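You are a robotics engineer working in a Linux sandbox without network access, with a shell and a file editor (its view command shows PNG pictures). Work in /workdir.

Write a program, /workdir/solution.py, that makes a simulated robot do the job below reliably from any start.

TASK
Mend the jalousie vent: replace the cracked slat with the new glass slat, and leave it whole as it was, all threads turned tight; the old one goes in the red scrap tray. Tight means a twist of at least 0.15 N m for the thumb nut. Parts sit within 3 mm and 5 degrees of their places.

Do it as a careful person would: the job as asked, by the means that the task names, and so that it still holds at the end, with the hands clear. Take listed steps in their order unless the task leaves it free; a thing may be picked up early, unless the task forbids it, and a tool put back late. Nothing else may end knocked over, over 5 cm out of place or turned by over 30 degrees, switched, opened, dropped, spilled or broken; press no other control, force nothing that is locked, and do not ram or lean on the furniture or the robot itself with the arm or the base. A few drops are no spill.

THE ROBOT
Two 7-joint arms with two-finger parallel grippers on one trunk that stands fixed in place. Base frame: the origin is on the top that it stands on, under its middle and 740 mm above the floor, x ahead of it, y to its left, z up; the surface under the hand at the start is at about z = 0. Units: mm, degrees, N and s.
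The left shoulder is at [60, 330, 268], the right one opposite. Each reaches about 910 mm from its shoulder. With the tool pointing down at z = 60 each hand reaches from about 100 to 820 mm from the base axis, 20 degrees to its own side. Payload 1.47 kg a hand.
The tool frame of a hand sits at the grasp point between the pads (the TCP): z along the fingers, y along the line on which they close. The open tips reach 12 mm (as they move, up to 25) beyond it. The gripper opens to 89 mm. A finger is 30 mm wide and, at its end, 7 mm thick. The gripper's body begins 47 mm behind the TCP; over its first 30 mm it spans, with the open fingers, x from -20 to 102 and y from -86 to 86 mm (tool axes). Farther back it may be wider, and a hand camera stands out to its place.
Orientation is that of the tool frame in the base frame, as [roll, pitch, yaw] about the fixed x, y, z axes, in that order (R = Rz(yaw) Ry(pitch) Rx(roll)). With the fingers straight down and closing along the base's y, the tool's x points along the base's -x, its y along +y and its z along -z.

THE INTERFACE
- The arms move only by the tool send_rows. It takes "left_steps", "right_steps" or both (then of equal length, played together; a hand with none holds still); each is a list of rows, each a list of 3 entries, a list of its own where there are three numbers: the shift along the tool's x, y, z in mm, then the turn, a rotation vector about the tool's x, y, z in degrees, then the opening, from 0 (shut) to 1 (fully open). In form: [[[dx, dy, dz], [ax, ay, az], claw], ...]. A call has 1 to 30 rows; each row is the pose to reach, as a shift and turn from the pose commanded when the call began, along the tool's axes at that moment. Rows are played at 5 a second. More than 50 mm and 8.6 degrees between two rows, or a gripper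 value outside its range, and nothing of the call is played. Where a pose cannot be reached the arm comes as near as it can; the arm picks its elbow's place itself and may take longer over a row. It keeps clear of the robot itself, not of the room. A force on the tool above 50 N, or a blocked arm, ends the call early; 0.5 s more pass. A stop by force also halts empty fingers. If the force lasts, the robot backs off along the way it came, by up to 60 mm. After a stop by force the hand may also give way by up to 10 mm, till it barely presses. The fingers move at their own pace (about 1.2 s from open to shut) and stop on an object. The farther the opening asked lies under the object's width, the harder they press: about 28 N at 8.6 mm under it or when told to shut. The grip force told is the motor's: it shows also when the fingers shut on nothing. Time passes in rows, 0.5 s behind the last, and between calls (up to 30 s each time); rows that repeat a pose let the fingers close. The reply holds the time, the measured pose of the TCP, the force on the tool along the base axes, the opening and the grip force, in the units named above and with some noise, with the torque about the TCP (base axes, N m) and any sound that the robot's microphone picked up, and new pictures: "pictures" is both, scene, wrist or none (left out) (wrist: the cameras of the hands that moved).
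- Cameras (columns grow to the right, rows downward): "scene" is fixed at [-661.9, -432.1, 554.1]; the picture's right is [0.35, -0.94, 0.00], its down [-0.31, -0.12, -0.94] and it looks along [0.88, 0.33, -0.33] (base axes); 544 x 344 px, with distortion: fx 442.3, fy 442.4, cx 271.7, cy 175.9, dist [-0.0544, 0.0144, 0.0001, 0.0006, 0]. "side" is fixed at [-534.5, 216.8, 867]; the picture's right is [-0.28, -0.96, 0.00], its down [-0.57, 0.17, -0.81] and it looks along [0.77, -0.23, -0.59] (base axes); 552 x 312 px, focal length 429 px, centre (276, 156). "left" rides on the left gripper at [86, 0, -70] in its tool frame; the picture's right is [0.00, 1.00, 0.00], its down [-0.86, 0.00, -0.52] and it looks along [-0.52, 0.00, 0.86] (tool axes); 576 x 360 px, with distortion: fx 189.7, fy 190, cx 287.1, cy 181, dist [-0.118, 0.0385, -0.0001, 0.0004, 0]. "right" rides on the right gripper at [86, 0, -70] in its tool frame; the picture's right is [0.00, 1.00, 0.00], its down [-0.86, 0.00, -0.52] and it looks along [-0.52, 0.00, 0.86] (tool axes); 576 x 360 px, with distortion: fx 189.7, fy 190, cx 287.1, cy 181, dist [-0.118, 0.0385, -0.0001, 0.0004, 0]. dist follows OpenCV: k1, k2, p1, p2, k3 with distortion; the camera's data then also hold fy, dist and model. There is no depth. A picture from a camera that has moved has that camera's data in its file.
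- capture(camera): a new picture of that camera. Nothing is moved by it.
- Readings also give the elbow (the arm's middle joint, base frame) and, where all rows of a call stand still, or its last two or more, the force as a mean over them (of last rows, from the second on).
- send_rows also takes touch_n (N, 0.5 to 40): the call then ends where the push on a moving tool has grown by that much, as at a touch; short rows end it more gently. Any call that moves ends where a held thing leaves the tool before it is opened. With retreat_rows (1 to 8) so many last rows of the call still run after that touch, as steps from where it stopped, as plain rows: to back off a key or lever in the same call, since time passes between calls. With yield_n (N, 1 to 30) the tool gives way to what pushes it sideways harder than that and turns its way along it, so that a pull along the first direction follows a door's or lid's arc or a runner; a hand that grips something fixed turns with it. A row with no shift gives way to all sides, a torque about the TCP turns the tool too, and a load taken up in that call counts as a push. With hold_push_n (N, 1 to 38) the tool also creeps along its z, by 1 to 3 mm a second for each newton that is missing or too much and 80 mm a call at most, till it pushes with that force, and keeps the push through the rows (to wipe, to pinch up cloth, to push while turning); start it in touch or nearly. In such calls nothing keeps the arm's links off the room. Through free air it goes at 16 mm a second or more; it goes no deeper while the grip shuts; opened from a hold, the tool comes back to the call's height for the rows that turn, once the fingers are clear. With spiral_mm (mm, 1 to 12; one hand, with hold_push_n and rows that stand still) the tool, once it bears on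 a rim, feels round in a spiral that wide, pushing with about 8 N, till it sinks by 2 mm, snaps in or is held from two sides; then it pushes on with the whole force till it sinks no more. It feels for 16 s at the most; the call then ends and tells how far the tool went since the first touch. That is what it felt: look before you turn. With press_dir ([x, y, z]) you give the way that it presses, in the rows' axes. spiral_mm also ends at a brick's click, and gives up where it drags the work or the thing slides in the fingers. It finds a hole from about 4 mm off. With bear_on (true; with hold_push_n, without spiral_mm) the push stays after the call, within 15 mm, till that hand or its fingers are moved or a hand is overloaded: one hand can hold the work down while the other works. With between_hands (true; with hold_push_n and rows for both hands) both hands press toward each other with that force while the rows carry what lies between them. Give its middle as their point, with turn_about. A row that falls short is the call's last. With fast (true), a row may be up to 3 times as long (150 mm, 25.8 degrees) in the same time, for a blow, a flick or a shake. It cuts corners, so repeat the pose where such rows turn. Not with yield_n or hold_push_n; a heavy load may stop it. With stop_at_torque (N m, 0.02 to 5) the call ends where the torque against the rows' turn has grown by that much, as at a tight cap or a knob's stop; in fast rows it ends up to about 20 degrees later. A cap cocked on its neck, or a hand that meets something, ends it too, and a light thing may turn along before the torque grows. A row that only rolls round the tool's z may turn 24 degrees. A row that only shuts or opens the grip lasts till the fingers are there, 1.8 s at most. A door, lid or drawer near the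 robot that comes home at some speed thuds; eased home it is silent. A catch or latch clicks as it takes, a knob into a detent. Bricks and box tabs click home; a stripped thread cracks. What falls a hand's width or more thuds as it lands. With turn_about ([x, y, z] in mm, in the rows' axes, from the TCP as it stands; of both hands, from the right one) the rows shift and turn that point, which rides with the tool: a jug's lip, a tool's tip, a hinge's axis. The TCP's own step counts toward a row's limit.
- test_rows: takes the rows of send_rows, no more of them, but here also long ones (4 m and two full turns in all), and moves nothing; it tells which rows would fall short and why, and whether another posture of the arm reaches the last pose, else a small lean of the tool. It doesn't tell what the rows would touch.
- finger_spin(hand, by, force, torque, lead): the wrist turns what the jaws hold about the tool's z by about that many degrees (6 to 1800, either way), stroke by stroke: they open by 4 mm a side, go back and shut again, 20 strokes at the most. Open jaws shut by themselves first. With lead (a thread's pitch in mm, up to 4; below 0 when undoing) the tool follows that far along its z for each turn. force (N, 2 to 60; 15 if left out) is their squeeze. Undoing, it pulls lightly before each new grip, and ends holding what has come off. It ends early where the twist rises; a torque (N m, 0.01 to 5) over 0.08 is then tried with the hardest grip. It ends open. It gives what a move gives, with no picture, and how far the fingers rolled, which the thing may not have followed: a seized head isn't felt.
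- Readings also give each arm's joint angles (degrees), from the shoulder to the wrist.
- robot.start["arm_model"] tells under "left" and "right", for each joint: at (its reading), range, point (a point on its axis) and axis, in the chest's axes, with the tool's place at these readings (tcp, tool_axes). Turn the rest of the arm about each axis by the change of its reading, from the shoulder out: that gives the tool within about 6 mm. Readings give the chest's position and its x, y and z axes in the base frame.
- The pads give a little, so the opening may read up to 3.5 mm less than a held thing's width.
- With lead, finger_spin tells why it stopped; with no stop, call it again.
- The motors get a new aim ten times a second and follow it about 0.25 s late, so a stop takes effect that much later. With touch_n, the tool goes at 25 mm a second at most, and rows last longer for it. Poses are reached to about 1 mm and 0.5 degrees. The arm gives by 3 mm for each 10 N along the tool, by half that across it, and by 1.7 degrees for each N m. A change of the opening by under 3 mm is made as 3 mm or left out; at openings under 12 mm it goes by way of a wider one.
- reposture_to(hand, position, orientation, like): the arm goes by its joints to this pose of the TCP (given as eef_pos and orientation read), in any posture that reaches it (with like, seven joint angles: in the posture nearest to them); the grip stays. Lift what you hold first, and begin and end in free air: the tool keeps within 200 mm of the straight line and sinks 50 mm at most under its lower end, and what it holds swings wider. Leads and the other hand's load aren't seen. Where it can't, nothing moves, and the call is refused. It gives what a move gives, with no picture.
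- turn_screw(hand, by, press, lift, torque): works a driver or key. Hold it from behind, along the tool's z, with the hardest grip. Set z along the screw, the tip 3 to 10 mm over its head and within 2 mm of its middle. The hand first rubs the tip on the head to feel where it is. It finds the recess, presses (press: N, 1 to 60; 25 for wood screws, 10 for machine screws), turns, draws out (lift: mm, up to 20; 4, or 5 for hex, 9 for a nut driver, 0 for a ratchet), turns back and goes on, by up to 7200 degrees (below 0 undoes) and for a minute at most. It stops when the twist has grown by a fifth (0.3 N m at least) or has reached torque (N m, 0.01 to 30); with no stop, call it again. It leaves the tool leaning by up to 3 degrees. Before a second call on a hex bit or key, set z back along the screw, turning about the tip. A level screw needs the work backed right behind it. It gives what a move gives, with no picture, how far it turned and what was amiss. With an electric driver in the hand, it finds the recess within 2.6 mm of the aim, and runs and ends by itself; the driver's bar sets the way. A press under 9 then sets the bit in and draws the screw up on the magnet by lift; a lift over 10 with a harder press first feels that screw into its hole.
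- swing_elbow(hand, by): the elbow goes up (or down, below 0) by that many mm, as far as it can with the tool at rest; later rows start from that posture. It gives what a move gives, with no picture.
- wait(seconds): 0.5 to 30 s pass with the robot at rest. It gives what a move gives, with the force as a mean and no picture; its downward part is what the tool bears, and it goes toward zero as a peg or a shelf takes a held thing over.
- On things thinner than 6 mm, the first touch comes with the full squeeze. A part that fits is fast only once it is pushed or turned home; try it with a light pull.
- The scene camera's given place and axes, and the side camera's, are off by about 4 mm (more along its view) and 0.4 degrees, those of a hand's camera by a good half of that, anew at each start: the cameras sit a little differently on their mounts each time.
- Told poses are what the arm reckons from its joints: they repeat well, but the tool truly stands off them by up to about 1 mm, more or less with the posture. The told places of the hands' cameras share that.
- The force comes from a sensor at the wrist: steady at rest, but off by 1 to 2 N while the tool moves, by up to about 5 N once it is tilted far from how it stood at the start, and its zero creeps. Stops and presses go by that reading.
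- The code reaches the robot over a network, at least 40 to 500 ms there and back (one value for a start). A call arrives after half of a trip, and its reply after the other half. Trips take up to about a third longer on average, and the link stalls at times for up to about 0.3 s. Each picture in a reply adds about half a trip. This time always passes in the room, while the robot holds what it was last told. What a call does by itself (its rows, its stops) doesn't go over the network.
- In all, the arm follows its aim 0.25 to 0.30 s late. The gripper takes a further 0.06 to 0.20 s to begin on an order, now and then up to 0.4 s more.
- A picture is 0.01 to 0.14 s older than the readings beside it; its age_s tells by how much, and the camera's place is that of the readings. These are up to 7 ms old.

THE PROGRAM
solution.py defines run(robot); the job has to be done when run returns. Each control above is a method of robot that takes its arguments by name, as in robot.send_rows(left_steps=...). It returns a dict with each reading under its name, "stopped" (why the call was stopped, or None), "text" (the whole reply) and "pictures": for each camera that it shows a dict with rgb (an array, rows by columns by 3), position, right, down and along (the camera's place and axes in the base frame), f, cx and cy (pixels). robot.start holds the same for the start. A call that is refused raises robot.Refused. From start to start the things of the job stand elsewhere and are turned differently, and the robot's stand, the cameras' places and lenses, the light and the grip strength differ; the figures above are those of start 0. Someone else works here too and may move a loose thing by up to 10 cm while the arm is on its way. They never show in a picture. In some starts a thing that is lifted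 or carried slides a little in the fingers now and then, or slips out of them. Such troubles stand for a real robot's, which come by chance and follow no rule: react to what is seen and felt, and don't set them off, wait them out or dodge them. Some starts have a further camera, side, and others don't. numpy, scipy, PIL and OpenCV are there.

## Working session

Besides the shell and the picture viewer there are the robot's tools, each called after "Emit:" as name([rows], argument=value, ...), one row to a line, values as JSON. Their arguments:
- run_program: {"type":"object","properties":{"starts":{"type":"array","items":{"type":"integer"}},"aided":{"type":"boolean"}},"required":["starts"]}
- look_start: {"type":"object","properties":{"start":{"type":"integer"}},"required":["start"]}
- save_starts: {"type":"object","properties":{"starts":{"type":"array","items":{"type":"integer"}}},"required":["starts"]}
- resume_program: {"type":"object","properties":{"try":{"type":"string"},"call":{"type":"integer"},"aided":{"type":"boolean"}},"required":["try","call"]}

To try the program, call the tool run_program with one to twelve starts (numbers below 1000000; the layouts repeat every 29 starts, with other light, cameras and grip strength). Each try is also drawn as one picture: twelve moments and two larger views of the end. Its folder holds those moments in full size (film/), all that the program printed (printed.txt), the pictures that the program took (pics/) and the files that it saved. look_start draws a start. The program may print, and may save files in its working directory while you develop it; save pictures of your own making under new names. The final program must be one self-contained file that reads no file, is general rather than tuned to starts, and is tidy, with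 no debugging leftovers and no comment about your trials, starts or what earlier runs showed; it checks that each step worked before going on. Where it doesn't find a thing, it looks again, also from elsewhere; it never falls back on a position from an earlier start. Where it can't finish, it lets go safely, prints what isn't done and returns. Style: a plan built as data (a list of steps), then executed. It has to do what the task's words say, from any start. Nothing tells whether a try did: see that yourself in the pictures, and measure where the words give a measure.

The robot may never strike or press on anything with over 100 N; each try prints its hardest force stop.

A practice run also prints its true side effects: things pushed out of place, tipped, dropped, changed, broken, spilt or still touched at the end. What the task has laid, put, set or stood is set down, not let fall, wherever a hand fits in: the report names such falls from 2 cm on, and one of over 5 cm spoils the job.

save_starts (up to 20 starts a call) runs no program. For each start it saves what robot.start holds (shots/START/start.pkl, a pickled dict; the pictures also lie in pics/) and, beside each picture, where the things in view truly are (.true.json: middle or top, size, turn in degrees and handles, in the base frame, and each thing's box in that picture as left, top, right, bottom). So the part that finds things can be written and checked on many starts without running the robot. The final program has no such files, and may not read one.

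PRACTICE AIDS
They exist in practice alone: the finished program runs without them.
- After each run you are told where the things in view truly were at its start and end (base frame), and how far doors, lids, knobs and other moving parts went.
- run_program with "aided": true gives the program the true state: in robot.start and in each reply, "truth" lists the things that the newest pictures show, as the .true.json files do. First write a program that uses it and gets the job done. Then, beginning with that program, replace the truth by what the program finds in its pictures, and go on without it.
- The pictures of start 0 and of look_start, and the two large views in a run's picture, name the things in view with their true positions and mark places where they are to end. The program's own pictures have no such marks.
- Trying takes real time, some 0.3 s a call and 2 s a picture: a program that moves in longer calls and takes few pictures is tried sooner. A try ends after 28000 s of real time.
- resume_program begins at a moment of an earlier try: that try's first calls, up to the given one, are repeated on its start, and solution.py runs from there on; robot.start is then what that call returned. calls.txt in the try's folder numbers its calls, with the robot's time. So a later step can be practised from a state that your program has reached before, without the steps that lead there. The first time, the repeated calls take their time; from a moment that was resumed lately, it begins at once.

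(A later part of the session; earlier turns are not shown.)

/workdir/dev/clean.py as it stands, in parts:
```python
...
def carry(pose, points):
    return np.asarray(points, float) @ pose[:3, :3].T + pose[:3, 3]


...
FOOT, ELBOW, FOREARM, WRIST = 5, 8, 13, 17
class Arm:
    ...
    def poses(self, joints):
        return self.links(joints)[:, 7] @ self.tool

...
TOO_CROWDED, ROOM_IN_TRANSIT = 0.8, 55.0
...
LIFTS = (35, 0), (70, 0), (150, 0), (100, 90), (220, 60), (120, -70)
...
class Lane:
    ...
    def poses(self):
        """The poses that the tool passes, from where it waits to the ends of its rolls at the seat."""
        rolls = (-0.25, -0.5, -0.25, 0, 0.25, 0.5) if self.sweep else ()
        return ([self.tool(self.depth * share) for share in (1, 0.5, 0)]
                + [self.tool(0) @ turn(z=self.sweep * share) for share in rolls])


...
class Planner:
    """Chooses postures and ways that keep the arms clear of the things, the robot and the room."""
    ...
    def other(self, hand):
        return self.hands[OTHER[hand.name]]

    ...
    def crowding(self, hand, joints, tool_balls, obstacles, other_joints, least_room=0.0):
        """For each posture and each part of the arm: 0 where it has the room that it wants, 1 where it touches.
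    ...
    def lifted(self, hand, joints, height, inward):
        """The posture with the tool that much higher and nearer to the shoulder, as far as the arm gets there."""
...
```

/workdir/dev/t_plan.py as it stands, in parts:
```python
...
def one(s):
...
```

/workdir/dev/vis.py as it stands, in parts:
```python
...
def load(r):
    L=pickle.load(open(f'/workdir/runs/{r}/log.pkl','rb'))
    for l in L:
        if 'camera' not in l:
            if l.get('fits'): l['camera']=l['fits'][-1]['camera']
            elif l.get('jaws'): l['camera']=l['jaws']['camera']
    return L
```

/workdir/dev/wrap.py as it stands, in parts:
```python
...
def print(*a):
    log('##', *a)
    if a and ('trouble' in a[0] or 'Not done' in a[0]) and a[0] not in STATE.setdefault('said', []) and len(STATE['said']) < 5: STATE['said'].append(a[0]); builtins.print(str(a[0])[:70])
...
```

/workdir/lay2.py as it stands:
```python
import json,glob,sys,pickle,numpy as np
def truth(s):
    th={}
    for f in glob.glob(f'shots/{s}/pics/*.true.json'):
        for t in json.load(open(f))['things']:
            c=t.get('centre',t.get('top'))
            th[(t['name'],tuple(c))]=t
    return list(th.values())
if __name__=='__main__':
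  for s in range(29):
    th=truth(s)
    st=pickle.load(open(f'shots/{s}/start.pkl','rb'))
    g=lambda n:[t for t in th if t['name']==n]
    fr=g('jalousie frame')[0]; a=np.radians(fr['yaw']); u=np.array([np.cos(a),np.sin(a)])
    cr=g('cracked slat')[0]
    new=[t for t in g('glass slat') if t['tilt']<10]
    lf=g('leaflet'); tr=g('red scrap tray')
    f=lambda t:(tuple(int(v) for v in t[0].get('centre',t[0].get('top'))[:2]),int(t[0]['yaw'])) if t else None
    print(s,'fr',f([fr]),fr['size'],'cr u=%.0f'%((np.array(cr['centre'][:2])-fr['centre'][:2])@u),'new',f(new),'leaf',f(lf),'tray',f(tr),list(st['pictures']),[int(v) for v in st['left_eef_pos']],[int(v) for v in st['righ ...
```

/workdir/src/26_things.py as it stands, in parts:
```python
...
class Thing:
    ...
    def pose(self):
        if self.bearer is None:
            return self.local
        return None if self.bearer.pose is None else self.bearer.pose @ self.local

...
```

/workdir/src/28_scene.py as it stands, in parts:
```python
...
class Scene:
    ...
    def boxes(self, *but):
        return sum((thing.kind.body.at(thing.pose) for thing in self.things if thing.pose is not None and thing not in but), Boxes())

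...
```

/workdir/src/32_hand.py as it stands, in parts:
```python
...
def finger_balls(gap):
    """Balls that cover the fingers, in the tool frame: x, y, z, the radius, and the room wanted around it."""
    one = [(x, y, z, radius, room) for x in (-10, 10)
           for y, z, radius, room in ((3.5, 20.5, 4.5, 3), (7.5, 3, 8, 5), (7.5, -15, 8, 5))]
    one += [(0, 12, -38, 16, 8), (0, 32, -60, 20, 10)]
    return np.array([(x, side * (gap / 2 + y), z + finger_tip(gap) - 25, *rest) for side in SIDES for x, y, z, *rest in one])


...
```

```bash
cd /workdir && cat src/50_places.py; cat dev/t_plan.py; cat dev/t_route.py; cat build.sh
```

```text
# ---------------------------------------------------------------- the places of the parts

class Place:
    """Where a part sits on its base. The tool waits depth mm out of the seat, and aims anew near mm out of it."""
    kind, depth, near, loose = None, 60.0, 8.0, 0.0

    def __init__(self, scene, base=None, seat=None):
        self.scene, self.base, self.seat = scene, base, seat

    def seats(self, hand, part):
        """The poses that the part may be given here, each with its cost."""
        return part.kind.either_way(self.base.pose @ self.seat)

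    def grasps(self, part):
        """The grasps that the part may be taken from here with, each with its cost."""
        odd = part.kind.odd_grasps if self.seat is None else ()
        return [(grasp, 0.0) for grasp in part.kind.grasps] + [(grasp, 6.0) for grasp in odd]

    def way(self):
        return UP if self.seat is None else (self.base.pose @ self.seat)[:3, 2]

    def lanes_in(self, part, seat, grasp, cost=0.0):
        return [Lane(seat, grasp, self.way() @ seat[:3, :3], self.depth, cost)]

    def lanes_out(self, part, seat, grasp, cost):
        return self.lanes_in(part, seat, grasp, cost)

    def follow(self, hand, anchor, view, far):
        return self.scene.follow(anchor, [view], far)

    def height(self, part, lane):
        return (part.pose[:3, 3] - lane.seat[:3, 3]) @ lane.way

    def lower(self, hand, lane, height, pace=1.5, touch=3.0):
        """Moves the held part toward that height over its seat. Tells whether it touched something on the way."""
        return hand.move(lane.out(height) @ hand.load.grasp, pace, touch_n=touch)

    def expect_seated(self, part, lane, within):
        if self.height(part, lane) > within:
            raise Trouble(f"the {part.name} stops {self.height(part, lane):.0f} mm short of its seat")

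    def free(self, hand, part, lane):
        """With the open jaws around the part: makes it the hand's load."""
        hand.set_jaws(part.kind.squeeze(lane.grasp))
        hand.expect_between_jaws(part, lane.grasp)
        hand.take(part, lane.seat, lane.grasp)

    def enter(self, hand, part, lane):
        """With the part held near its seat: seats it and lets go."""
        if not self.lower(hand, lane, -10):
            raise Trouble(f"nothing bears the {part.name}")
        self.expect_seated(part, lane, within=10)
        hand.let_go(self, lane.seat)

    def shows(self, part, view):
        """Whether the view shows the part where it was put."""
        found = self.scene.confirm(part, view)
        return (found.convincing or found.support > 0.2) and np.all(np.less(apart(part.pose, found.pose), (5, 8)))

    def will_do(self, part):
        """Whether a part that was meant for this place may stay as it has been found."""
        return False

    def holds(self, part, pose):
        """The part's pose in this place, if a part found in that pose has fallen into it, or else None."""
        if part.kind is not self.kind or any(thing.place is self for thing in self.scene.things):
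            return None
        seat = self.base.pose @ self.seat
        for alike in part.kind.alike:
            x, y, z, *lean = six_of(inverse(seat) @ pose @ alike)
            if math.hypot(x, y) < 4 and -5 < z < self.loose + 5 and np.linalg.norm(lean) < (25 if part.kind is NUT else 4):
                return seat @ shift(z=self.loose * (z > self.loose / 2))
        return None


class Holder(Place):
    """The slot that the new slat stands in. From its lane the slat shows edge-on, so the hand also looks from one side."""
    kind, depth, aside, side_view = SLAT, 55.0, 35.0, None

    def lanes_out(self, part, seat, grasp, cost):
        return [dataclasses.replace(lane, sweep=2 * self.aside) for lane in self.lanes_in(part, seat, grasp, cost)]

    def follow(self, hand, anchor, view, far):
        if far:
            hand.roll(self.aside)
            self.side_view = hand.look()
            hand.roll(-self.aside)
        return self.scene.follow(anchor, [view, self.side_view], far)


class Anywhere(Place):
    """Where a part has fallen. It is drawn out the way that it catches least on the other things."""

    def lanes_out(self, part, seat, grasp, cost):
        """The jaws may also come at a slat's faces more steeply than it lies, and line it up as they shut."""
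        pads, lanes = grasp @ shift(z=PAD), self.ways_out(part, seat, grasp, cost)
        if lanes and part.kind.width(grasp) < 10:
            skewed = min((seat @ pads @ turn(x=14 * side) @ inverse(pads) for side in SIDES), key=lambda pose: (pose @ grasp)[2, 2])
            lanes += self.ways_out(part, skewed, grasp, cost + 4)
        return lanes

    def ways_out(self, part, seat, grasp, cost):
        tool = seat @ grasp
        if tool[2, 2] > 0:
            return []
        upward = unit(UP - tool[2, 1] * tool[:3, 1] - 0.1 * tool[:3, 2])
        skin, others, lanes = carry(seat, part.kind.skin), self.scene.others(part), []
        for way, depth in itertools.product((upward, -tool[:3, 2]), (60.0, 110.0)):
            path = np.r_[np.linspace(0, depth, 7)[:, None] * way, depth * way + vec(25, 50)[:, None] * UP]
            sunk = np.maximum(-others.distance(skin + path[:, None]), 0)
            snag = np.maximum(sunk - sunk[0], 0).sum() / 10
            lanes.append(Lane(seat, grasp, way @ seat[:3, :3], depth, cost + snag + depth / 300))
        return [min(lanes[:2], key=lambda lane: lane.cost), min(lanes[2:], key=lambda lane: lane.cost)]

    def follow(self, hand, anchor, view, far):
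        found = self.scene.confirm(anchor, view)
        return found.fill > 0.3 and apart(anchor.pose, found.pose)[0] < 12


class Ground(Place):
    """A level surface. A part that the tool can't set on it squarely is set down leaning, and eased down."""

    def will_do(self, part):
        return part.place is self

    def lay_down(self, hand, part, lane, place=None, seat=None):
        self.lower(hand, lane, -3)
        self.expect_seated(part, lane, within=14)
        hand.let_go(place, seat)
        hand.set_jaws(min(hand.opening + 8, FULL_OPENING))
        closing = hand.pose[:3, 1]
        hand.move(shift(*unit(UP - closing * closing[2]) * 26) @ hand.pose, pace=3, touch_n=8)


class Table(Ground):
    """Any free spot on the table, near the vent."""

    def __init__(self, scene, planner):
        super().__init__(scene)
        self.planner = planner

    def seats(self, hand, part):
        frame, tray = self.scene.frame.pose, self.scene.tray
        spots = carry(frame, lattice(np.arange(-480, 481, 30), np.arange(-480, 481, 30), 0))
        spots = spots[np.abs(np.linalg.norm(spots - hand.arm.shoulder * (1, 1, 0), axis=1) - 440) < 220]
        yaws = yaw_of(frame) + np.arange(0, 360, 90 if part.kind is NUT else 30)
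        lying = lattice(np.linspace(-0.5, 0.5, 9) * part.kind.size[0], vec(-0.5, 0, 0.5) * max(part.kind.size[1:]), 0)
        outlines = np.array([carry(turn(z=yaw), lying) for yaw in yaws])
        points = spots[:, None, None] + outlines
        room = np.min([self.scene.boxes(part).distance(points), tray.kind.body.at(tray.pose).distance(points) - 60,
                       beyond_balls(points, self.planner.fixed) - 20], axis=(0, -1))
        beyond = self.planner.beyond_table(spots[:, None, None] + 0.7 * outlines).max(axis=-1)
        far = np.linalg.norm(spots - part.pose[:3, 3], axis=1)[:, None]
        costs = np.maximum(70 - room, 0) / 40 + np.maximum(beyond + 40, 0) / 40 + far / 300
        costs[(room < 18) | (beyond > 0)] = math.inf
        best = np.column_stack(np.unravel_index(np.argsort(costs, axis=None)[:300], costs.shape))
        return [(flat(*spots[i, :2], yaws[k]), costs[i, k]) for i, k in best if costs[i, k] < math.inf]

    def lanes_in(self, part, seat, grasp, cost=0.0):
        lanes = []
        for rank, rest in enumerate(part.kind.rests):
            lean = tilt_of(rest @ grasp @ DOWN)
            if lean < 68 and len(lanes) < 2:
                skin, fingers = carry(rest, part.kind.skin), finger_balls(part.kind.approach(grasp))
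                tips = np.min(carry(rest @ grasp, fingers[:, :3])[:, 2] - fingers[:, 3])
                foot = np.r_[skin.mean(axis=0)[:2], min(skin[:, 2].min() - (lean > 30) * 3, tips + 1)]
                lanes += super().lanes_in(part, seat @ shift(*-foot) @ rest, grasp, cost + rank)
                if lean < 30:
                    break
        return lanes

    def lanes_out(self, part, seat, grasp, cost):
        return super().lanes_in(part, seat, grasp, cost)

    def enter(self, hand, part, lane):
        if part.kind is SLAT or tilt_of(lane.seat) > 10 or lane.seat[2, 3] > 1:
            self.lay_down(hand, part, lane)
        else:
            super().enter(hand, part, lane)
            part.local = levelled(lane.seat)

    def shows(self, part, view):
        return self.scene.follow(part, [view])

    def will_do(self, part):
        skin = carry(part.pose, part.kind.skin)
        return part.place is self or part.kind is SLAT and skin[:, 2].max() < 15 < self.scene.boxes(part).distance(skin).min()

    def holds(self, part, pose):
        lying = min((pose @ flip for flip in part.kind.alike[::part.kind.turns]), key=tilt_of)
        return levelled(lying) if part.kind is not SLAT and tilt_of(lying) < 12 and abs(lying[2, 3]) < 4 else None


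class Tray(Ground):
    """A slat is stood on its edge by one long wall of the tray, leaning far over."""
    depth, near = 70.0, 12.0

    def seats(self, hand, part):
        return [(self.base.pose @ side @ turn(z=yaw) @ shift(43 - 1.2 * abs(yaw), 0, 6.5 + lift) @ turn(y=-lean) @ turn(z=90) @ alike,
                 max(50 - lean, 0) / 10 + lift / 6 + abs(yaw) / 20)
                for side in TRAY.alike for alike in SLAT.alike for yaw in (0, -7, 7)
                for lean, lift in ((35, 0), (45, 0), (52, 0), (58, 8), (64, 16))]

    def enter(self, hand, part, lane):
        self.lay_down(hand, part, lane, self, self.base.pose @ flat(0, 0, 90, 7) @ turn(x=90) @ inverse(SLAT.middle))

    def shows(self, part, view):
        floor = carry(self.base.pose, lattice(np.linspace(-45, 45, 10), np.linspace(-80, 80, 17), 10))
        glass, red = (evidence([view], colour, floor, self.scene.boxes(part)).sum() for colour in ("glass", "red"))
        return glass > 0.3 * (glass + red)

    def holds(self, part, pose):
        x, y, z = np.abs((inverse(self.base.pose) @ pose @ part.kind.middle)[:3, 3])
        return pose if part.name == "cracked slat" and x < 30 and y < 40 and z < 30 else None


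class Clips(Place):
    """The pair of clips on the rails that hold one slat."""
    kind, depth, near = SLAT, 90.0, 46.0

    def enter(self, hand, part, lane):
        if not self.lower(hand, lane, 7, pace=2.5, touch=6):
            self.lower(hand, lane, -10, touch=5)
        self.expect_seated(part, lane, within=20)
        hand.let_go(self, lane.seat)


class Posts(Place):
    """The keeper bar rests on two posts, with their studs through its holes."""
    tips = STUD_TOP - POST_TOP
    kind, depth, near = BAR, tips + 35, tips + 4

    def enter(self, hand, part, lane):
        if self.lower(hand, lane, self.tips - 10, pace=1.2):
            hand.feel_for_hole(push=5, radius=3)
        if self.height(part, lane) > 2:
            self.lower(hand, lane, -5, touch=4)
        self.expect_seated(part, lane, within=7)
        hand.let_go(self, self.base.pose @ self.seat)


class Stud(Place):
    """A thumb nut on its stud. The hand turns it in strokes, and lets it guide where the next stroke begins."""
    tip = STUD_TOP - BAR_TOP
    kind, depth, near, loose = NUT, tip + 35, tip + 4, THREAD
    pitch, loose_jaws, tight, most_turns = 1.0, 38.0, 0.24, 12

    def lanes_in(self, part, seat, grasp, cost=0.0):
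        straight = super().lanes_in(part, seat, grasp, cost)[0]
        return [dataclasses.replace(straight, sweep=sweep, cost=cost + 120 / sweep)
                for sweep in (240, 168, 96, 48) if tilt_of(grasp @ DOWN) < 12]

    def stroke(self, hand, part, lane, degrees, **options):
        """Grips the nut and turns it. Tells whether the twist ended that, and how far the nut bends the tool aside."""
        rest, hand.opening = hand.force, part.kind.squeeze(lane.grasp)
        stopped = hand.roll(degrees, self.pitch, **options)
        hand.expect_between_jaws(part, lane.grasp)
        return stopped, hand.strain_from(rest)

    def swing_back(self, hand, part, degrees, aside=vec(0, 0, 0)):
        hand.opening = self.loose_jaws
        lower = (inverse(hand.pose) @ part.pose @ part.kind.grasps[0])[2, 3]
        hand.roll(degrees, aside=aside * (0.7, 0.7, 1) + lower * UP)

    def free(self, hand, part, lane):
        self.swing_back(hand, part, lane.sweep / 2)
        for _ in range(math.ceil(self.most_turns * 360 / lane.sweep)):
            rest = hand.force
            _, aside = self.stroke(hand, part, lane, -lane.sweep)
            turned = hand.pose
            hand.play([vec(0, 0, -1.5, 0, 0, 0)] * 2)
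            if hand.strain_from(rest)[2] < 0.6 and not hand.move(raised(turned, 7), pace=1, touch_n=4):
                hand.take(part, self.base.pose @ self.seat @ shift(z=THREAD + 7), lane.grasp)
                return
            part.local[2, 3] = min(part.local[2, 3] + self.pitch * lane.sweep / 360, BAR_TOP + THREAD)
            self.swing_back(hand, part, lane.sweep, np.r_[aside[:2], hand.strain_from(rest)[2]])
        raise Trouble(f"the {part.name} doesn't come off")

    def enter(self, hand, part, lane):
        self.lower(hand, lane, THREAD - 1.5, pace=1.2)
        if self.height(part, lane) > THREAD + 2:
            hand.feel_for_hole(push=4, radius=3)
        self.expect_seated(part, lane, within=THREAD + 2.5)
        hand.let_go(self, lane.out(THREAD))
        self.scene.follow(self.base, [hand.look()])
        hand.settle(part.pose @ part.kind.grasps[0])
        self.tighten(hand, part, lane)

    def tighten(self, hand, part, lane):
        """Turns till the twist stops a stroke, and proves that by a slow one that is stopped as well."""
        self.swing_back(hand, part, -lane.sweep / 2)
        stopped = False
        for _ in range(math.ceil(self.most_turns * 360 / lane.sweep)):
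            start, proving = hand.pose, stopped
            degrees = min(lane.sweep, 48) if proving else lane.sweep
            stopped, aside = self.stroke(hand, part, lane, degrees, pace=4 if proving else 24, stop_at_torque=self.tight)
            angle = wrap(six_of(inverse(start) @ hand.pose)[5] - degrees / 2) + degrees / 2
            part.local[2, 3] = max(part.local[2, 3] - self.pitch * angle / 360, BAR_TOP)
            if proving and stopped:
                if part.local[2, 3] > BAR_TOP + THREAD / 2:
                    raise Trouble(f"the {part.name} jams before it is down")
                part.local[2, 3] = BAR_TOP
                return
            self.swing_back(hand, part, -angle, aside)
        raise Trouble(f"the {part.name} doesn't get tight")
import sys,pickle,time,os
os.environ['OMP_NUM_THREADS']='1'; os.environ['OPENBLAS_NUM_THREADS']='1'
sys.path.insert(0,'/workdir'); os.chdir('/workdir')
from lay2 import truth
exec(open('/workdir/dev/clean.py').read())
np.set_printoptions(precision=0,suppress=True,linewidth=200)
class R:
    class Refused(Exception): pass
def world(s):
    r=R(); r.start=pickle.load(open(f'shots/{s}/start.pkl','rb')); w=Worker(r); t=truth(s)
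    g=lambda n:[flat(*x.get('centre',x.get('top'))[:2],x['yaw']) for x in t if x['name']==n and (n!='glass slat' or x['tilt']<10)][0]
    sc=w.scene; sc.frame.local=g('jalousie frame'); sc.tray.local=g('red scrap tray'); sc.holder.local=g('glass slat'); sc.leaflet.local=g('leaflet') if s!=18 else None
    sc.slats[2].name='cracked slat'; [w.note_home(x,Clips) for x in sc.slats]; return w
def setj(h,q): h.joints=q; h.pose=h.arm.poses(q[None])[0]
def one(s):
    w=world(s); out=[]; t0=time.process_time(); legs=[0]
    near=[999,999]
    def repose(self,pose,joints):
        J=np.linspace(self.joints,joints,50); b=finger_balls(self.gap)[:,:4]
        if self.load: b=np.r_[b,np.pad(carry(self.load.local,self.load.kind.skin),((0,0),(0,1)))]
        P=np.concatenate([self.arm.balls(J),carry_each(self.arm.poses(J),b[:,:3])],1); R=np.r_[self.arm.ball_radii,b[:,3]]
        if w.scene.leaflet.pose is not None: near[0]=min(near[0],(Boxes([BOARD]).at(w.scene.leaflet.pose).distance(P)-R)[:,FOOT:].min())
        near[1]=min(near[1],(w.scene.boxes(self.load,w.scene.leaflet).distance(P)-R)[8:-8,FOOT:].min())
        setj(self,joints); self.parked=False; legs[0]+=1
    def move(self,goal,**k): setj(self,self.arm.follow(self.joints[None],goal,12)[0][0]); self.parked=False
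    Hand.repose=repose; Hand.move=move
    words=''
    try:
        for h in w.hands.values():
            for k in range(8): h.move(raised(h.pose,max(380-h.pose[2,3],0)/(8-k)))
        w.park_both()
        for hand,lane in reversed(w.viewpoints(w.scene.frame.pose[:3,3])): w.change_to(hand); w.planner.travel(hand,lane.joints); out.append('v%.1f'%lane.cost)
        for words,act,*a in PLAN[2:]:
            part,target=w.scene[a[0]],w.places[a[1]]
            hand,lane=w.choose.pick(part,target,w.hand); w.change_to(hand); hand.gap=part.kind.approach(lane.grasp)
            w.planner.travel(hand,lane.joints)
            part.rest(hand.pose@inverse(lane.grasp),hand); hand.load=part; hand.gap=part.kind.width(lane.grasp)
            if lane.sweep: hand.move(hand.pose@turn(z=-lane.sweep/4)); hand.move(hand.pose@turn(z=-lane.sweep/4))
            for _ in range(3):
                put=w.choose.put(hand,part,target)
                if put: break
                show,take=w.choose.meeting(hand,part,target); w.planner.travel(hand,hand.arm.reach(show)); t=w.planner.other(hand); t.gap=18; w.planner.travel(t,take.joints)
                for k in (30,15,0): t.move(take.tool(k))
                hand.load=None; t.take(part,take.seat,take.grasp); t.gap=6; hand.gap=18; hand.move(hand.pose@shift(z=-50)); w.hand=t; w.planner.park(hand)
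                out.append('OVER%s%s%.1f,%.1f'%(six_of(show.grasp@DOWN)[[0,4]],six_of(take.grasp@DOWN)[[0,4]],show.cost,take.cost)); hand=t
            for k in range(6):
                try: w.planner.travel(hand,put.joints); break
                except Trouble:
                    if k==5: raise
                    out.append('retry'); put=w.choose.put(hand,part,target)
            w.planner.shunned.clear()
            hand.load=None; part.rest(put.seat,target.base,target); hand.gap=part.kind.approach(put.grasp)
            g=six_of(lane.grasp@DOWN); extra=''
            if isinstance(target,Tray): extra+='b%d'%np.degrees(np.arccos(abs(put.seat[2,2])))
            if lane.sweep or put.sweep: extra='s%d'%(lane.sweep or put.sweep) if (lane.sweep or put.sweep)!=240 else ''
            out.append('%s%.0f/%.0f%s'%(hand.name[0].upper(),lane.cost,put.cost,extra))
        w.park_both()
    except (Trouble,IndexError,AttributeError,TypeError) as e: out.append('FAIL '+words+': '+str(e))
    return '%2d %2.0fs %d n%.0f/%.0f '%(s,time.process_time()-t0,legs[0],*near)+' '.join(out)
if __name__=='__main__':
    from multiprocessing import Pool
    for r in Pool(2).imap(one,[int(a) for a in sys.argv[1:]] or range(29)): print(r,flush=True)
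src=open('/workdir/dev/t_plan.py').read().split("if __name__")[0]
exec(src)
np.set_printoptions(precision=2)
real=Planner.routes
def routes(self,hand,goal):
    r=real(self,hand,goal)
    if not r:
        ob,balls=self.scene.boxes(hand.load),finger_balls(hand.gap)*(1,1,1,1,2)
        if hand.load:
            skin=carry(hand.load.local,hand.load.kind.skin); balls=np.r_[balls,np.c_[skin,np.zeros(len(skin)),np.full(len(skin),30)]]
        print(hand.name,'load',hand.load and hand.load.name,np.round(hand.joints),np.round(goal),np.round(hand.pose[:3,3]),np.round(hand.arm.poses(goal[None])[0][:3,3]))
        J=np.linspace(hand.joints,goal,12); C=self.crowding(hand,J,balls,ob,self.other(hand).joints)
        print('max',C[:,:-1].max(1)); print('arg',C[:,:-1].argmax(1)+FOOT); print('edge',C[:,-1])
        for q in (hand.joints,goal):
            S=np.array([self.lifted(hand,q,*l) for l in ((35,0),(70,0),(150,0),(100,90),(220,60),(120,-70))]); C=self.crowding(hand,S,balls,ob,self.other(hand).joints)
            print(' stops',C[:,:-1].max(1),C[:,:-1].argmax(1)+FOOT,C[:,-1],np.round(hand.arm.poses(S)[:,2,3]))
    return r
Planner.routes=routes
for a in sys.argv[1:]: print(one(int(a)))
#!/bin/bash
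# build.sh [dev]
cd /workdir; cat src/*.py > dev/clean.py
if [ "$1" = dev ]; then cat dev/clean.py dev/wrap.py > solution.py; else cp dev/clean.py solution.py; fi
python3 -m py_compile solution.py; wc -l solution.py
mkdir -p /tmp/smoke && cd /tmp/smoke && python3 - <<'P'
import runpy,pickle
g=runpy.run_path('/workdir/solution.py')
class R:
    class Refused(Exception): pass
    start=pickle.load(open('/workdir/shots/0/start.pkl','rb'))
g['Worker'](R()); print('smoke ok')
P
```

```bash
cd /workdir && cat src/32_hand.py src/30_arm.py
```

```text
# ---------------------------------------------------------------- the hands

MOST_ROWS = 30
GIVE = vec(0.15, 0.15, 0.3)


class Trouble(Exception):
    """Something didn't go as it should."""


class InTheWay(Exception):
    """To get at a part, others have to be taken off first."""


@dataclasses.dataclass
class Exit:
    """How a hand gets out from among the things: the way, how far along it, its jaws if empty, and its force when free."""
    way: np.ndarray
    end: np.ndarray
    opening: float
    force: np.ndarray


def finger_tip(gap):
    return 25 - 13 * np.clip((gap - 20) / 69, 0, 1) ** 2


def gripper_boxes(gap):
    """The parts of the gripper that hide things from its own camera, in the tool frame."""
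    tip = finger_tip(gap)
    return Boxes([(shift(z=-79), vec(48, 120, 66))]
                 + [(shift(0, side * (gap / 2 + 8), tip - 30), vec(33, 18.5, 62)) for side in SIDES]
                 + [(shift(0, side * (gap / 2 + 24), tip - 72), vec(34, 50, 44)) for side in SIDES])


def finger_balls(gap):
    """Balls that cover the fingers, in the tool frame: x, y, z, the radius, and the room wanted around it."""
    one = [(x, y, z, radius, room) for x in (-10, 10)
           for y, z, radius, room in ((3.5, 20.5, 4.5, 3), (7.5, 3, 8, 5), (7.5, -15, 8, 5))]
    one += [(0, 12, -38, 16, 8), (0, 32, -60, 20, 10)]
    return np.array([(x, side * (gap / 2 + y), z + finger_tip(gap) - 25, *rest) for side in SIDES for x, y, z, *rest in one])


def room_between_grippers(part, held, taken):
    """The room that a gripper which opens round the part has beside the one that holds it."""
    holding, taking = (np.r_[HAND_BALLS, finger_balls(gap)[:, :4]] for gap in (part.kind.width(held), part.kind.approach(taken)))
    gaps = spatial.distance.cdist(carry(held, holding[:, :3]), carry(taken, taking[:, :3]))
    return np.min(gaps - holding[:, 3:] - taking[:, 3])


class Hand:
    """One hand: its newest readings, what it holds, and its moves."""

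    def __init__(self, robot, name):
        self.robot, self.name, self.arm = robot, name, Arm(robot.start, name)
        self.opening, self.mount, self.parked, self.exit = FULL_OPENING, np.eye(4), None, None
        self.load, self.tries = None, 0
        self.note(robot.start)

    def note(self, reply):
        self.pose = shift(*reply[f"{self.name}_eef_pos"])
        self.pose[:3, :3] = Rotation.from_euler("xyz", reply[f"{self.name}_orientation"], degrees=True).as_matrix()
        self.joints, self.force, self.moment = (
            vec(*reply[f"{self.name}_{key}"]) for key in ("joint angles", "wrist_force", "moment"))
        self.gap = reply[f"{self.name}_finger_gap"]

    def check(self, reply, may_stop=False):
        """Takes in a move's reply. Tells whether a touch or a twist that was asked for has ended it."""
        self.note(reply)
        self.parked, stopped = None, reply["stopped"] or ""
        if self.load and self.gap < self.load.kind.width(self.load.grasp) - 4:
            lost, self.load = self.load, None
            lost.lose()
            raise Trouble(f"the {lost.name} slipped out of the fingers")
        if stopped and not (may_stop and any(words in stopped for words in ("asked", "sank"))):
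            raise Trouble(f"the {self.name} hand {stopped}")
        return bool(stopped)

    def send(self, rows, **options):
        steps = [[row[:3].tolist(), row[3:].tolist(), self.opening / FULL_OPENING] for row in rows]
        return self.robot.send_rows(**{f"{self.name}_steps": steps}, **options)

    def play(self, rows, **options):
        """Plays the rows. If they fall short, it goes back, so that the arm stands where it was told to."""
        reply = self.send(rows, **options)
        if "out of reach" in reply["text"] and not reply["stopped"]:
            self.check(self.send([six_of(inverse(nudge(rows[-1])) @ nudge(row)) for row in rows[-2::-1] + [np.zeros(6)]]))
            raise Trouble(f"the {self.name} arm falls short")
        return self.check(reply, may_stop=bool(options))

    def move(self, goal, pace=20.0, **options):
        """Goes straight to the goal, by pace mm a row."""
        step = six_of(inverse(self.pose) @ goal)
        count = math.ceil(max(min(np.linalg.norm(step[:3]) / pace, MOST_ROWS), np.linalg.norm(step[3:]) / 7, 1))
        return self.play([step * (k + 1) / count for k in range(count)], **options)

    def settle(self, goal):
        """Corrects the small misses that friction in the joints leaves."""
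        for share in (1, 0.7, 0.6, 0.5):
            miss = six_of(inverse(self.pose) @ goal)
            if np.linalg.norm(miss[:3]) < 0.35 and np.linalg.norm(miss[3:]) < 0.15:
                return
            self.move(self.pose @ nudge(miss * share), pace=5)

    def roll(self, degrees, lead=0.0, pace=24.0, aside=vec(0, 0, 0), **options):
        """Rolls about the tool's z, going along it by lead mm a turn. The first row only sets the jaws."""
        step = np.r_[aside + lead * degrees / 360 * UP, 0, 0, degrees]
        count = math.ceil(max(abs(degrees) / pace, np.linalg.norm(step[:3]) / 0.5, 1))
        return self.play([step * k / count for k in range(count + 1)], **options)

    def strain_from(self, rest):
        """How far the force that has grown since it read rest bends the tool aside, along the tool's axes."""
        return (self.force - rest) @ self.pose[:3, :3] * GIVE

    def set_jaws(self, opening):
        if opening != self.opening:
            self.opening = opening
            self.play([np.zeros(6)])

    def feels(self, part, grasp):
        return abs(self.gap - part.kind.width(grasp)) < 3.5

    def expect_between_jaws(self, part, grasp):
        if not self.feels(part, grasp):
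            part.lose()
            raise Trouble(f"the jaws shut to {self.gap:.0f} mm, not on the {part.name}")

    def take(self, part, seat, grasp):
        """Notes that the hand holds the part, which the jaws have centred and lined up."""
        along, _, deeper = (inverse(self.pose) @ seat @ grasp)[:3, 3]
        part.rest(self.pose @ shift(along, 0, deeper) @ inverse(grasp), self)
        self.load, self.tries = part, 0

    def let_go(self, place=None, seat=None):
        """Opens the jaws. Without a place, the part has to be found again."""
        part, opening = self.load, self.load.kind.approach(self.load.grasp)
        self.load = None
        if place:
            part.rest(seat, place.base, place)
        else:
            part.lose()
        self.set_jaws(opening)

    def feel_for_hole(self, push, radius):
        self.play([np.zeros(6)] * 2, hold_push_n=push, spiral_mm=radius)

    def repose(self, pose, joints):
        angles = Rotation.from_matrix(pose[:3, :3]).as_euler("xyz", degrees=True)
        self.check(self.robot.reposture_to(hand=self.name, position=pose[:3, 3].tolist(),
                                           orientation=angles.tolist(), like=joints.tolist()))

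    def look(self, *other_hands):
        picture = self.robot.capture(camera=self.name)["pictures"][self.name]
        return View(picture, self.mount, sum((gripper_boxes(hand.gap).at(hand.pose) for hand in (self, *other_hands)), Boxes()))


# ---------------------------------------------------------------- the arms

HANDS = ("left", "right")
OTHER = {"left": "right", "right": "left"}
OUTWARD = {"left": 1.0, "right": -1.0}

# Balls that cover the upright right arm: link, then x, y, z from the shoulder, then the radius.
ARM_BALLS = np.array([
    (0, 0, 0, -258, 66), (0, 0, 0, -188, 50), (0, 0, 0, -118, 50), (1, 0, 0, -58, 52), (1, 0, 0, 0, 56),
    (2, 0, 80, 0, 58), (2, 0, 72, 72, 54), (2, 0, 25, 142, 52), (3, 0, 0, 212, 48), (3, 40, 0, 282, 54),
    (4, 52, -85, 293, 52), (4, 10, -75, 347, 50), (4, -25, -15, 392, 48), (4, -25, 0, 452, 44),
    (5, -25, 0, 512, 44), (5, -25, 0, 572, 44), (5, -25, -25, 635, 44), (6, -50, 20, 635, 44),
    (6, -101, 0, 627, 46), (6, -101, 0, 702, 42)], float)
# Balls that cover the gripper's body and its camera, in the tool frame.
HAND_BALLS = np.array([
    (0, 0, -140, 42), (0, 0, -100, 44), (0, 28, -82, 30), (0, -28, -82, 30), (86, 0, -72, 20), (55, 0, -110, 16),
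    (-40, 0, -105, 26)], float)
FOOT, ELBOW, FOREARM, WRIST = 5, 8, 13, 17


class Arm:
    """The kinematics of one arm. All methods work on many postures at once."""

    def __init__(self, start, hand):
        model = start["arm_model"][hand]
        chest, tool = np.eye(4), np.eye(4)
        chest[:3, :3], chest[:3, 3] = np.transpose(start["chest axes"]), start["chest position"]
        tool[:3, :3], tool[:3, 3] = np.transpose(model["tool_axes"]), model["tcp"]
        self.side = OUTWARD[hand]
        self.limits = np.array(model["range"])
        self.set_joints(carry(chest, model["point"]), unit(np.array(model["axis"]) @ chest[:3, :3].T))
        upright = self.links(-np.array([model["at"]]))[0]
        self.tool = upright[7] @ chest @ tool
        self.set_joints(*self.joint_lines(upright))
        self.shoulder = vec(*self.points[0, :2], self.points[1, 2])
        self.ball_links = np.r_[ARM_BALLS[:, 0].astype(int), [7] * len(HAND_BALLS)]
        self.ball_points = np.r_[self.shoulder + ARM_BALLS[:, 1:4] * (1, -self.side, 1), carry(self.tool, HAND_BALLS[:, :3])]
        self.ball_radii = np.r_[ARM_BALLS[:, 4], HAND_BALLS[:, 3]]

    def set_joints(self, points, axes):
        self.points, self.axes = points, axes
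        self.twists = np.zeros((7, 4, 4))
        self.twists[:, :3, :3] = np.cross(np.eye(3), axes[:, None])
        self.twists[:, :3, 3] = np.cross(points, axes)

    def joint_lines(self, links):
        turns = links[..., :7, :3, :3]
        return (turns @ self.points[..., None])[..., 0] + links[..., :7, :3, 3], (turns @ self.axes[..., None])[..., 0]

    def links(self, joints):
        angle = np.radians(joints)[..., None, None]
        links = np.tile(np.eye(4), (len(joints), 8, 1, 1))
        links[:, 1:] += np.sin(angle) * self.twists + (1 - np.cos(angle)) * (self.twists @ self.twists)
        for i in range(2, 8):
            links[:, i] = links[:, i - 1] @ links[:, i]
        return links

    def poses(self, joints):
        return self.links(joints)[:, 7] @ self.tool

    def follow(self, joints, poses, rounds):
        """Moves toward the poses with the least joint motion, as the robot does. Also gives the miss."""
        for done in range(rounds + 1):
            links = self.links(joints)
            tool = links[:, 7] @ self.tool
            spin = 0.5 * np.cross(tool[:, :3, :3], poses[..., :3, :3], axisa=-2, axisb=-2).sum(axis=1)
            error = np.concatenate([(poses[..., :3, 3] - tool[:, :3, 3]) / 300, spin], axis=1)
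            if done == rounds:
                flipped = np.sum(tool[:, :3, :3] * poses[..., :3, :3], axis=(1, 2)) < 2
                return joints, 300 * np.linalg.norm(error, axis=1) + 1000 * flipped
            points, axes = self.joint_lines(links)
            moves = np.concatenate([np.cross(axes, tool[:, None, :3, 3] - points) / 300, axes], axis=2)
            step = np.degrees(moves @ np.linalg.solve(moves.transpose(0, 2, 1) @ moves + 1e-3 * np.eye(6), error[..., None]))[..., 0]
            joints = joints + step / np.maximum(1, np.abs(step).max(axis=1, keepdims=True) / 20)

    def postures(self, poses):
        """Several postures for each pose, with the elbow in different places. Gives them and their poses' numbers."""
        swings = vec(-75, -50, -25, 0, 25, 50, 75)
        number, swing = np.repeat(np.arange(len(poses)), len(swings)), np.tile(swings, len(poses))
        wrist = poses[number, :3, 3] - 247 * poses[number, :3, 2] - self.shoulder
        joints = np.tile(vec(0, 20, 0, 105, 0, 55, 0), (len(number), 1))
        joints[:, 0] = self.axes[0, 2] * (np.degrees(np.arctan2(wrist[:, 1], wrist[:, 0])) + 0.7 * swing)
        joints[:, 2] = -self.axes[2, 2] * swing
        now, wanted = self.poses(joints), poses[number]
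        roll = np.sum(np.cross(now[:, :3, 0], wanted[:, :3, 0]) * wanted[:, :3, 2], axis=1)
        joints[:, 6] = self.axes[6, 2] * np.degrees(np.arctan2(roll, np.sum(now[:, :3, 0] * wanted[:, :3, 0], axis=1)))
        joints, miss = self.follow(joints, wanted, 14)
        return wrap(joints[miss < 0.5]), number[miss < 0.5]

    def reach(self, lane):
        """The posture at the end of a lane."""
        return self.follow(lane.joints[None], lane.tool(0), 12)[0][0]

    def balls(self, joints):
        links = self.links(joints)[:, self.ball_links]
        return (links[..., :3, :3] @ self.ball_points[..., None])[..., 0] + links[..., :3, 3]
```

```bash
cd /workdir && rm -f dev/trial.py && ./build.sh && cat > dev/t_route.py <<'E'
src=open('/workdir/dev/t_plan.py').read().split("if __name__")[0]
exec(src)
np.set_printoptions(precision=2)
real=Planner.route
def route(self,hand,goal):
    r=real(self,hand,goal)
    if not r:
        ob,balls=self.scene.boxes(hand.load),finger_balls(hand.gap)
        if hand.load:
            balls=np.r_[balls,np.pad(carry(hand.load.local,hand.load.kind.skin),((0,0),(0,2)))]
        print(hand.name,'load',hand.load and hand.load.name,np.round(hand.joints),np.round(goal),np.round(hand.pose[:3,3]),np.round(hand.arm.poses(goal[None])[0][:3,3]))
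        J=np.linspace(hand.joints,goal,12); C=self.crowding(hand,J,balls,ob,self.other(hand).joints,ROOM_IN_TRANSIT)
        print('max',C[:,:-1].max(1)); print('arg',C[:,:-1].argmax(1)+FOOT); print('edge',C[:,-1])
        for q in (hand.joints,goal):
            S=np.array([self.lifted(hand,q,*l) for l in LIFTS]); C=self.crowding(hand,S,balls,ob,self.other(hand).joints,ROOM_IN_TRANSIT)
            print(' stops',C[:,:-1].max(1),C[:,:-1].argmax(1)+FOOT,C[:,-1],np.round(hand.arm.poses(S)[:,2,3]))
    return r
Planner.route=route
for a in sys.argv[1:]: print(one(int(a)))
E
(python3 dev/t_route.py 3 > /tmp/r3.txt &  python3 dev/t_route.py 8 > /tmp/r8.txt; wait); cat /tmp/r3.txt; head -14 /tmp/r8.txt; tail -1 /tmp/r8.txt
```

```text
1952 solution.py
smoke ok
left load keeper bar [63. 31.  0. 85. -0. 65.  3.] [ 11. -17.  24. 159.  11.  37.  25.] [ 336. -218.  169.] [321. 156.  88.]
max [0.31 0.35 0.33 0.35 0.28 0.19 0.35 0.91 1.19 1.34 1.28 0.5 ]
arg [85 47 51 51 55 55 85 85 81 24 24 24]
edge [0.   0.   0.   0.   0.   0.   0.04 0.22 0.36 0.45 0.62 0.78]
 stops [0.   0.16 1.38 0.   1.06 0.67] [ 5 18 18  5 18 18] [0. 0. 0. 0. 0. 0.] [204. 239. 319. 269. 389. 265.]
 stops [0.69 0.75 0.68 0.09 0.   1.32] [24 24 84 49  5 24] [0.91 0.96 0.99 1.   1.   0.78] [123. 158. 237. 187. 307. 207.]
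left load keeper bar [63. 31.  0. 85. -0. 65.  3.] [ 34. -15.  -0. 159.  -0.  36.  34.] [ 336. -218.  169.] [321. 156.  88.]
max [0.31 0.39 0.38 0.35 0.13 0.32 0.87 1.2  1.23 1.54 1.12 0.5 ]
arg [85 47 51 51 51 45 85 81 31 24 24 24]
edge [0.   0.   0.   0.   0.   0.   0.   0.21 0.4  0.54 0.65 0.74]
 stops [0.   0.16 1.38 0.   1.06 0.67] [ 5 18 18  5 18 18] [0. 0. 0. 0. 0. 0.] [204. 239. 319. 269. 389. 265.]
 stops [0.69 0.75 0.68 0.09 0.   1.32] [24 24 84 49  5 24] [0.82 0.89 0.95 1.   0.99 0.73] [123. 157. 237. 187. 307. 207.]
left load None [ 65.  -8.   0. 135.  -0.  52.   5.] [  50.   48.   39.   80.  -32.   63. -116.] [233. -38. 170.] [ 205. -291.   88.]
max [0.25 0.32 0.28 0.27 0.35 0.36 0.55 0.76 0.85 0.84 0.79 0.7 ]
arg [30 27 35 30 27 38 18 18 18 18 24 24]
edge [0.25 0.   0.   0.   0.   0.   0.   0.   0.   0.   0.   0.  ]
 stops [0. 0. 0. 0. 0. 0.] [5 5 5 5 5 5] [0.38 0.47 0.54 0.91 0.81 0.  ] [205. 240. 320. 270. 390. 290.]
 stops [0.79 1.   2.02 1.12 2.07 1.23] [17 17 18 18 18 17] [0. 0. 0. 0. 0. 0.] [123. 158. 238. 188. 308. 184.]
 3 41s 42 n42/23 v0.8 v0.0 L1/1 L1/2 retry retry L0/8 R0/0b52 R0/0s70 L3/0 L0/1 FAIL tighten the second thumb nut: there is no clear way for the left arm
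left load keeper bar [73. 27.  0. 90. -0. 63.  3.] [ 64. -19.   0. 162.   0.  37. -66.] [ 230. -242.  170.] [190.  63.  88.]
max [0.31 0.36 0.24 0.   0.06 0.17 0.3  0.45 0.64 0.95 0.97 0.54]
arg [83 85 85  5 67 71 75 81 85 79 85 85]
edge [0.   0.   0.   0.   0.   0.   0.   0.   0.16 0.38 0.57 0.7 ]
 stops [0.   0.   0.47 0.   0.   0.31] [ 5  5 18  5  5 18] [0. 0. 0. 0. 0. 0.] [204. 239. 319. 269. 389. 265.]
 stops [0.41 0.27 0.   0.51 0.   0.57] [85 83  5 84  5 54] [0.83 0.89 0.94 0.86 0.98 0.69] [123. 157. 237. 108. 307. 207.]
left load keeper bar [73. 27.  0. 90. -0. 63.  3.] [ 64. -19.   0. 162.   0.  37. -66.] [ 230. -242.  170.] [190.  63.  88.]
max [0.31 0.36 0.24 0.   0.06 0.17 0.3  0.45 0.64 0.95 0.97 0.54]
arg [83 85 85  5 67 71 75 81 85 79 85 85]
edge [0.   0.   0.   0.   0.   0.   0.   0.   0.16 0.38 0.57 0.7 ]
 stops [0.   0.   0.47 0.   0.   0.31] [ 5  5 18  5  5 18] [0. 0. 0. 0. 0. 0.] [204. 239. 319. 269. 389. 265.]
 stops [0.41 0.27 0.   0.51 0.   0.57] [85 83  5 84  5 54] [0.83 0.89 0.94 0.86 0.98 0.69] [123. 157. 237. 108. 307. 207.]
left load keeper bar [73. 27.  0. 90. -0. 63.  3.] [ 64. -19.   0. 162.   0.  37. -66.] [ 230. -242.  170.] [190.  63.  88.]
max [0.31 0.36 0.24 0.   0.06 0.17 0.3  0.45 0.64 0.95 0.97 0.54]
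 8 38s 20 n77/36 v2.9 v0.0 L1/1 L1/2 retry retry retry retry retry FAIL take the keeper bar off: there is no clear way for the left arm
```

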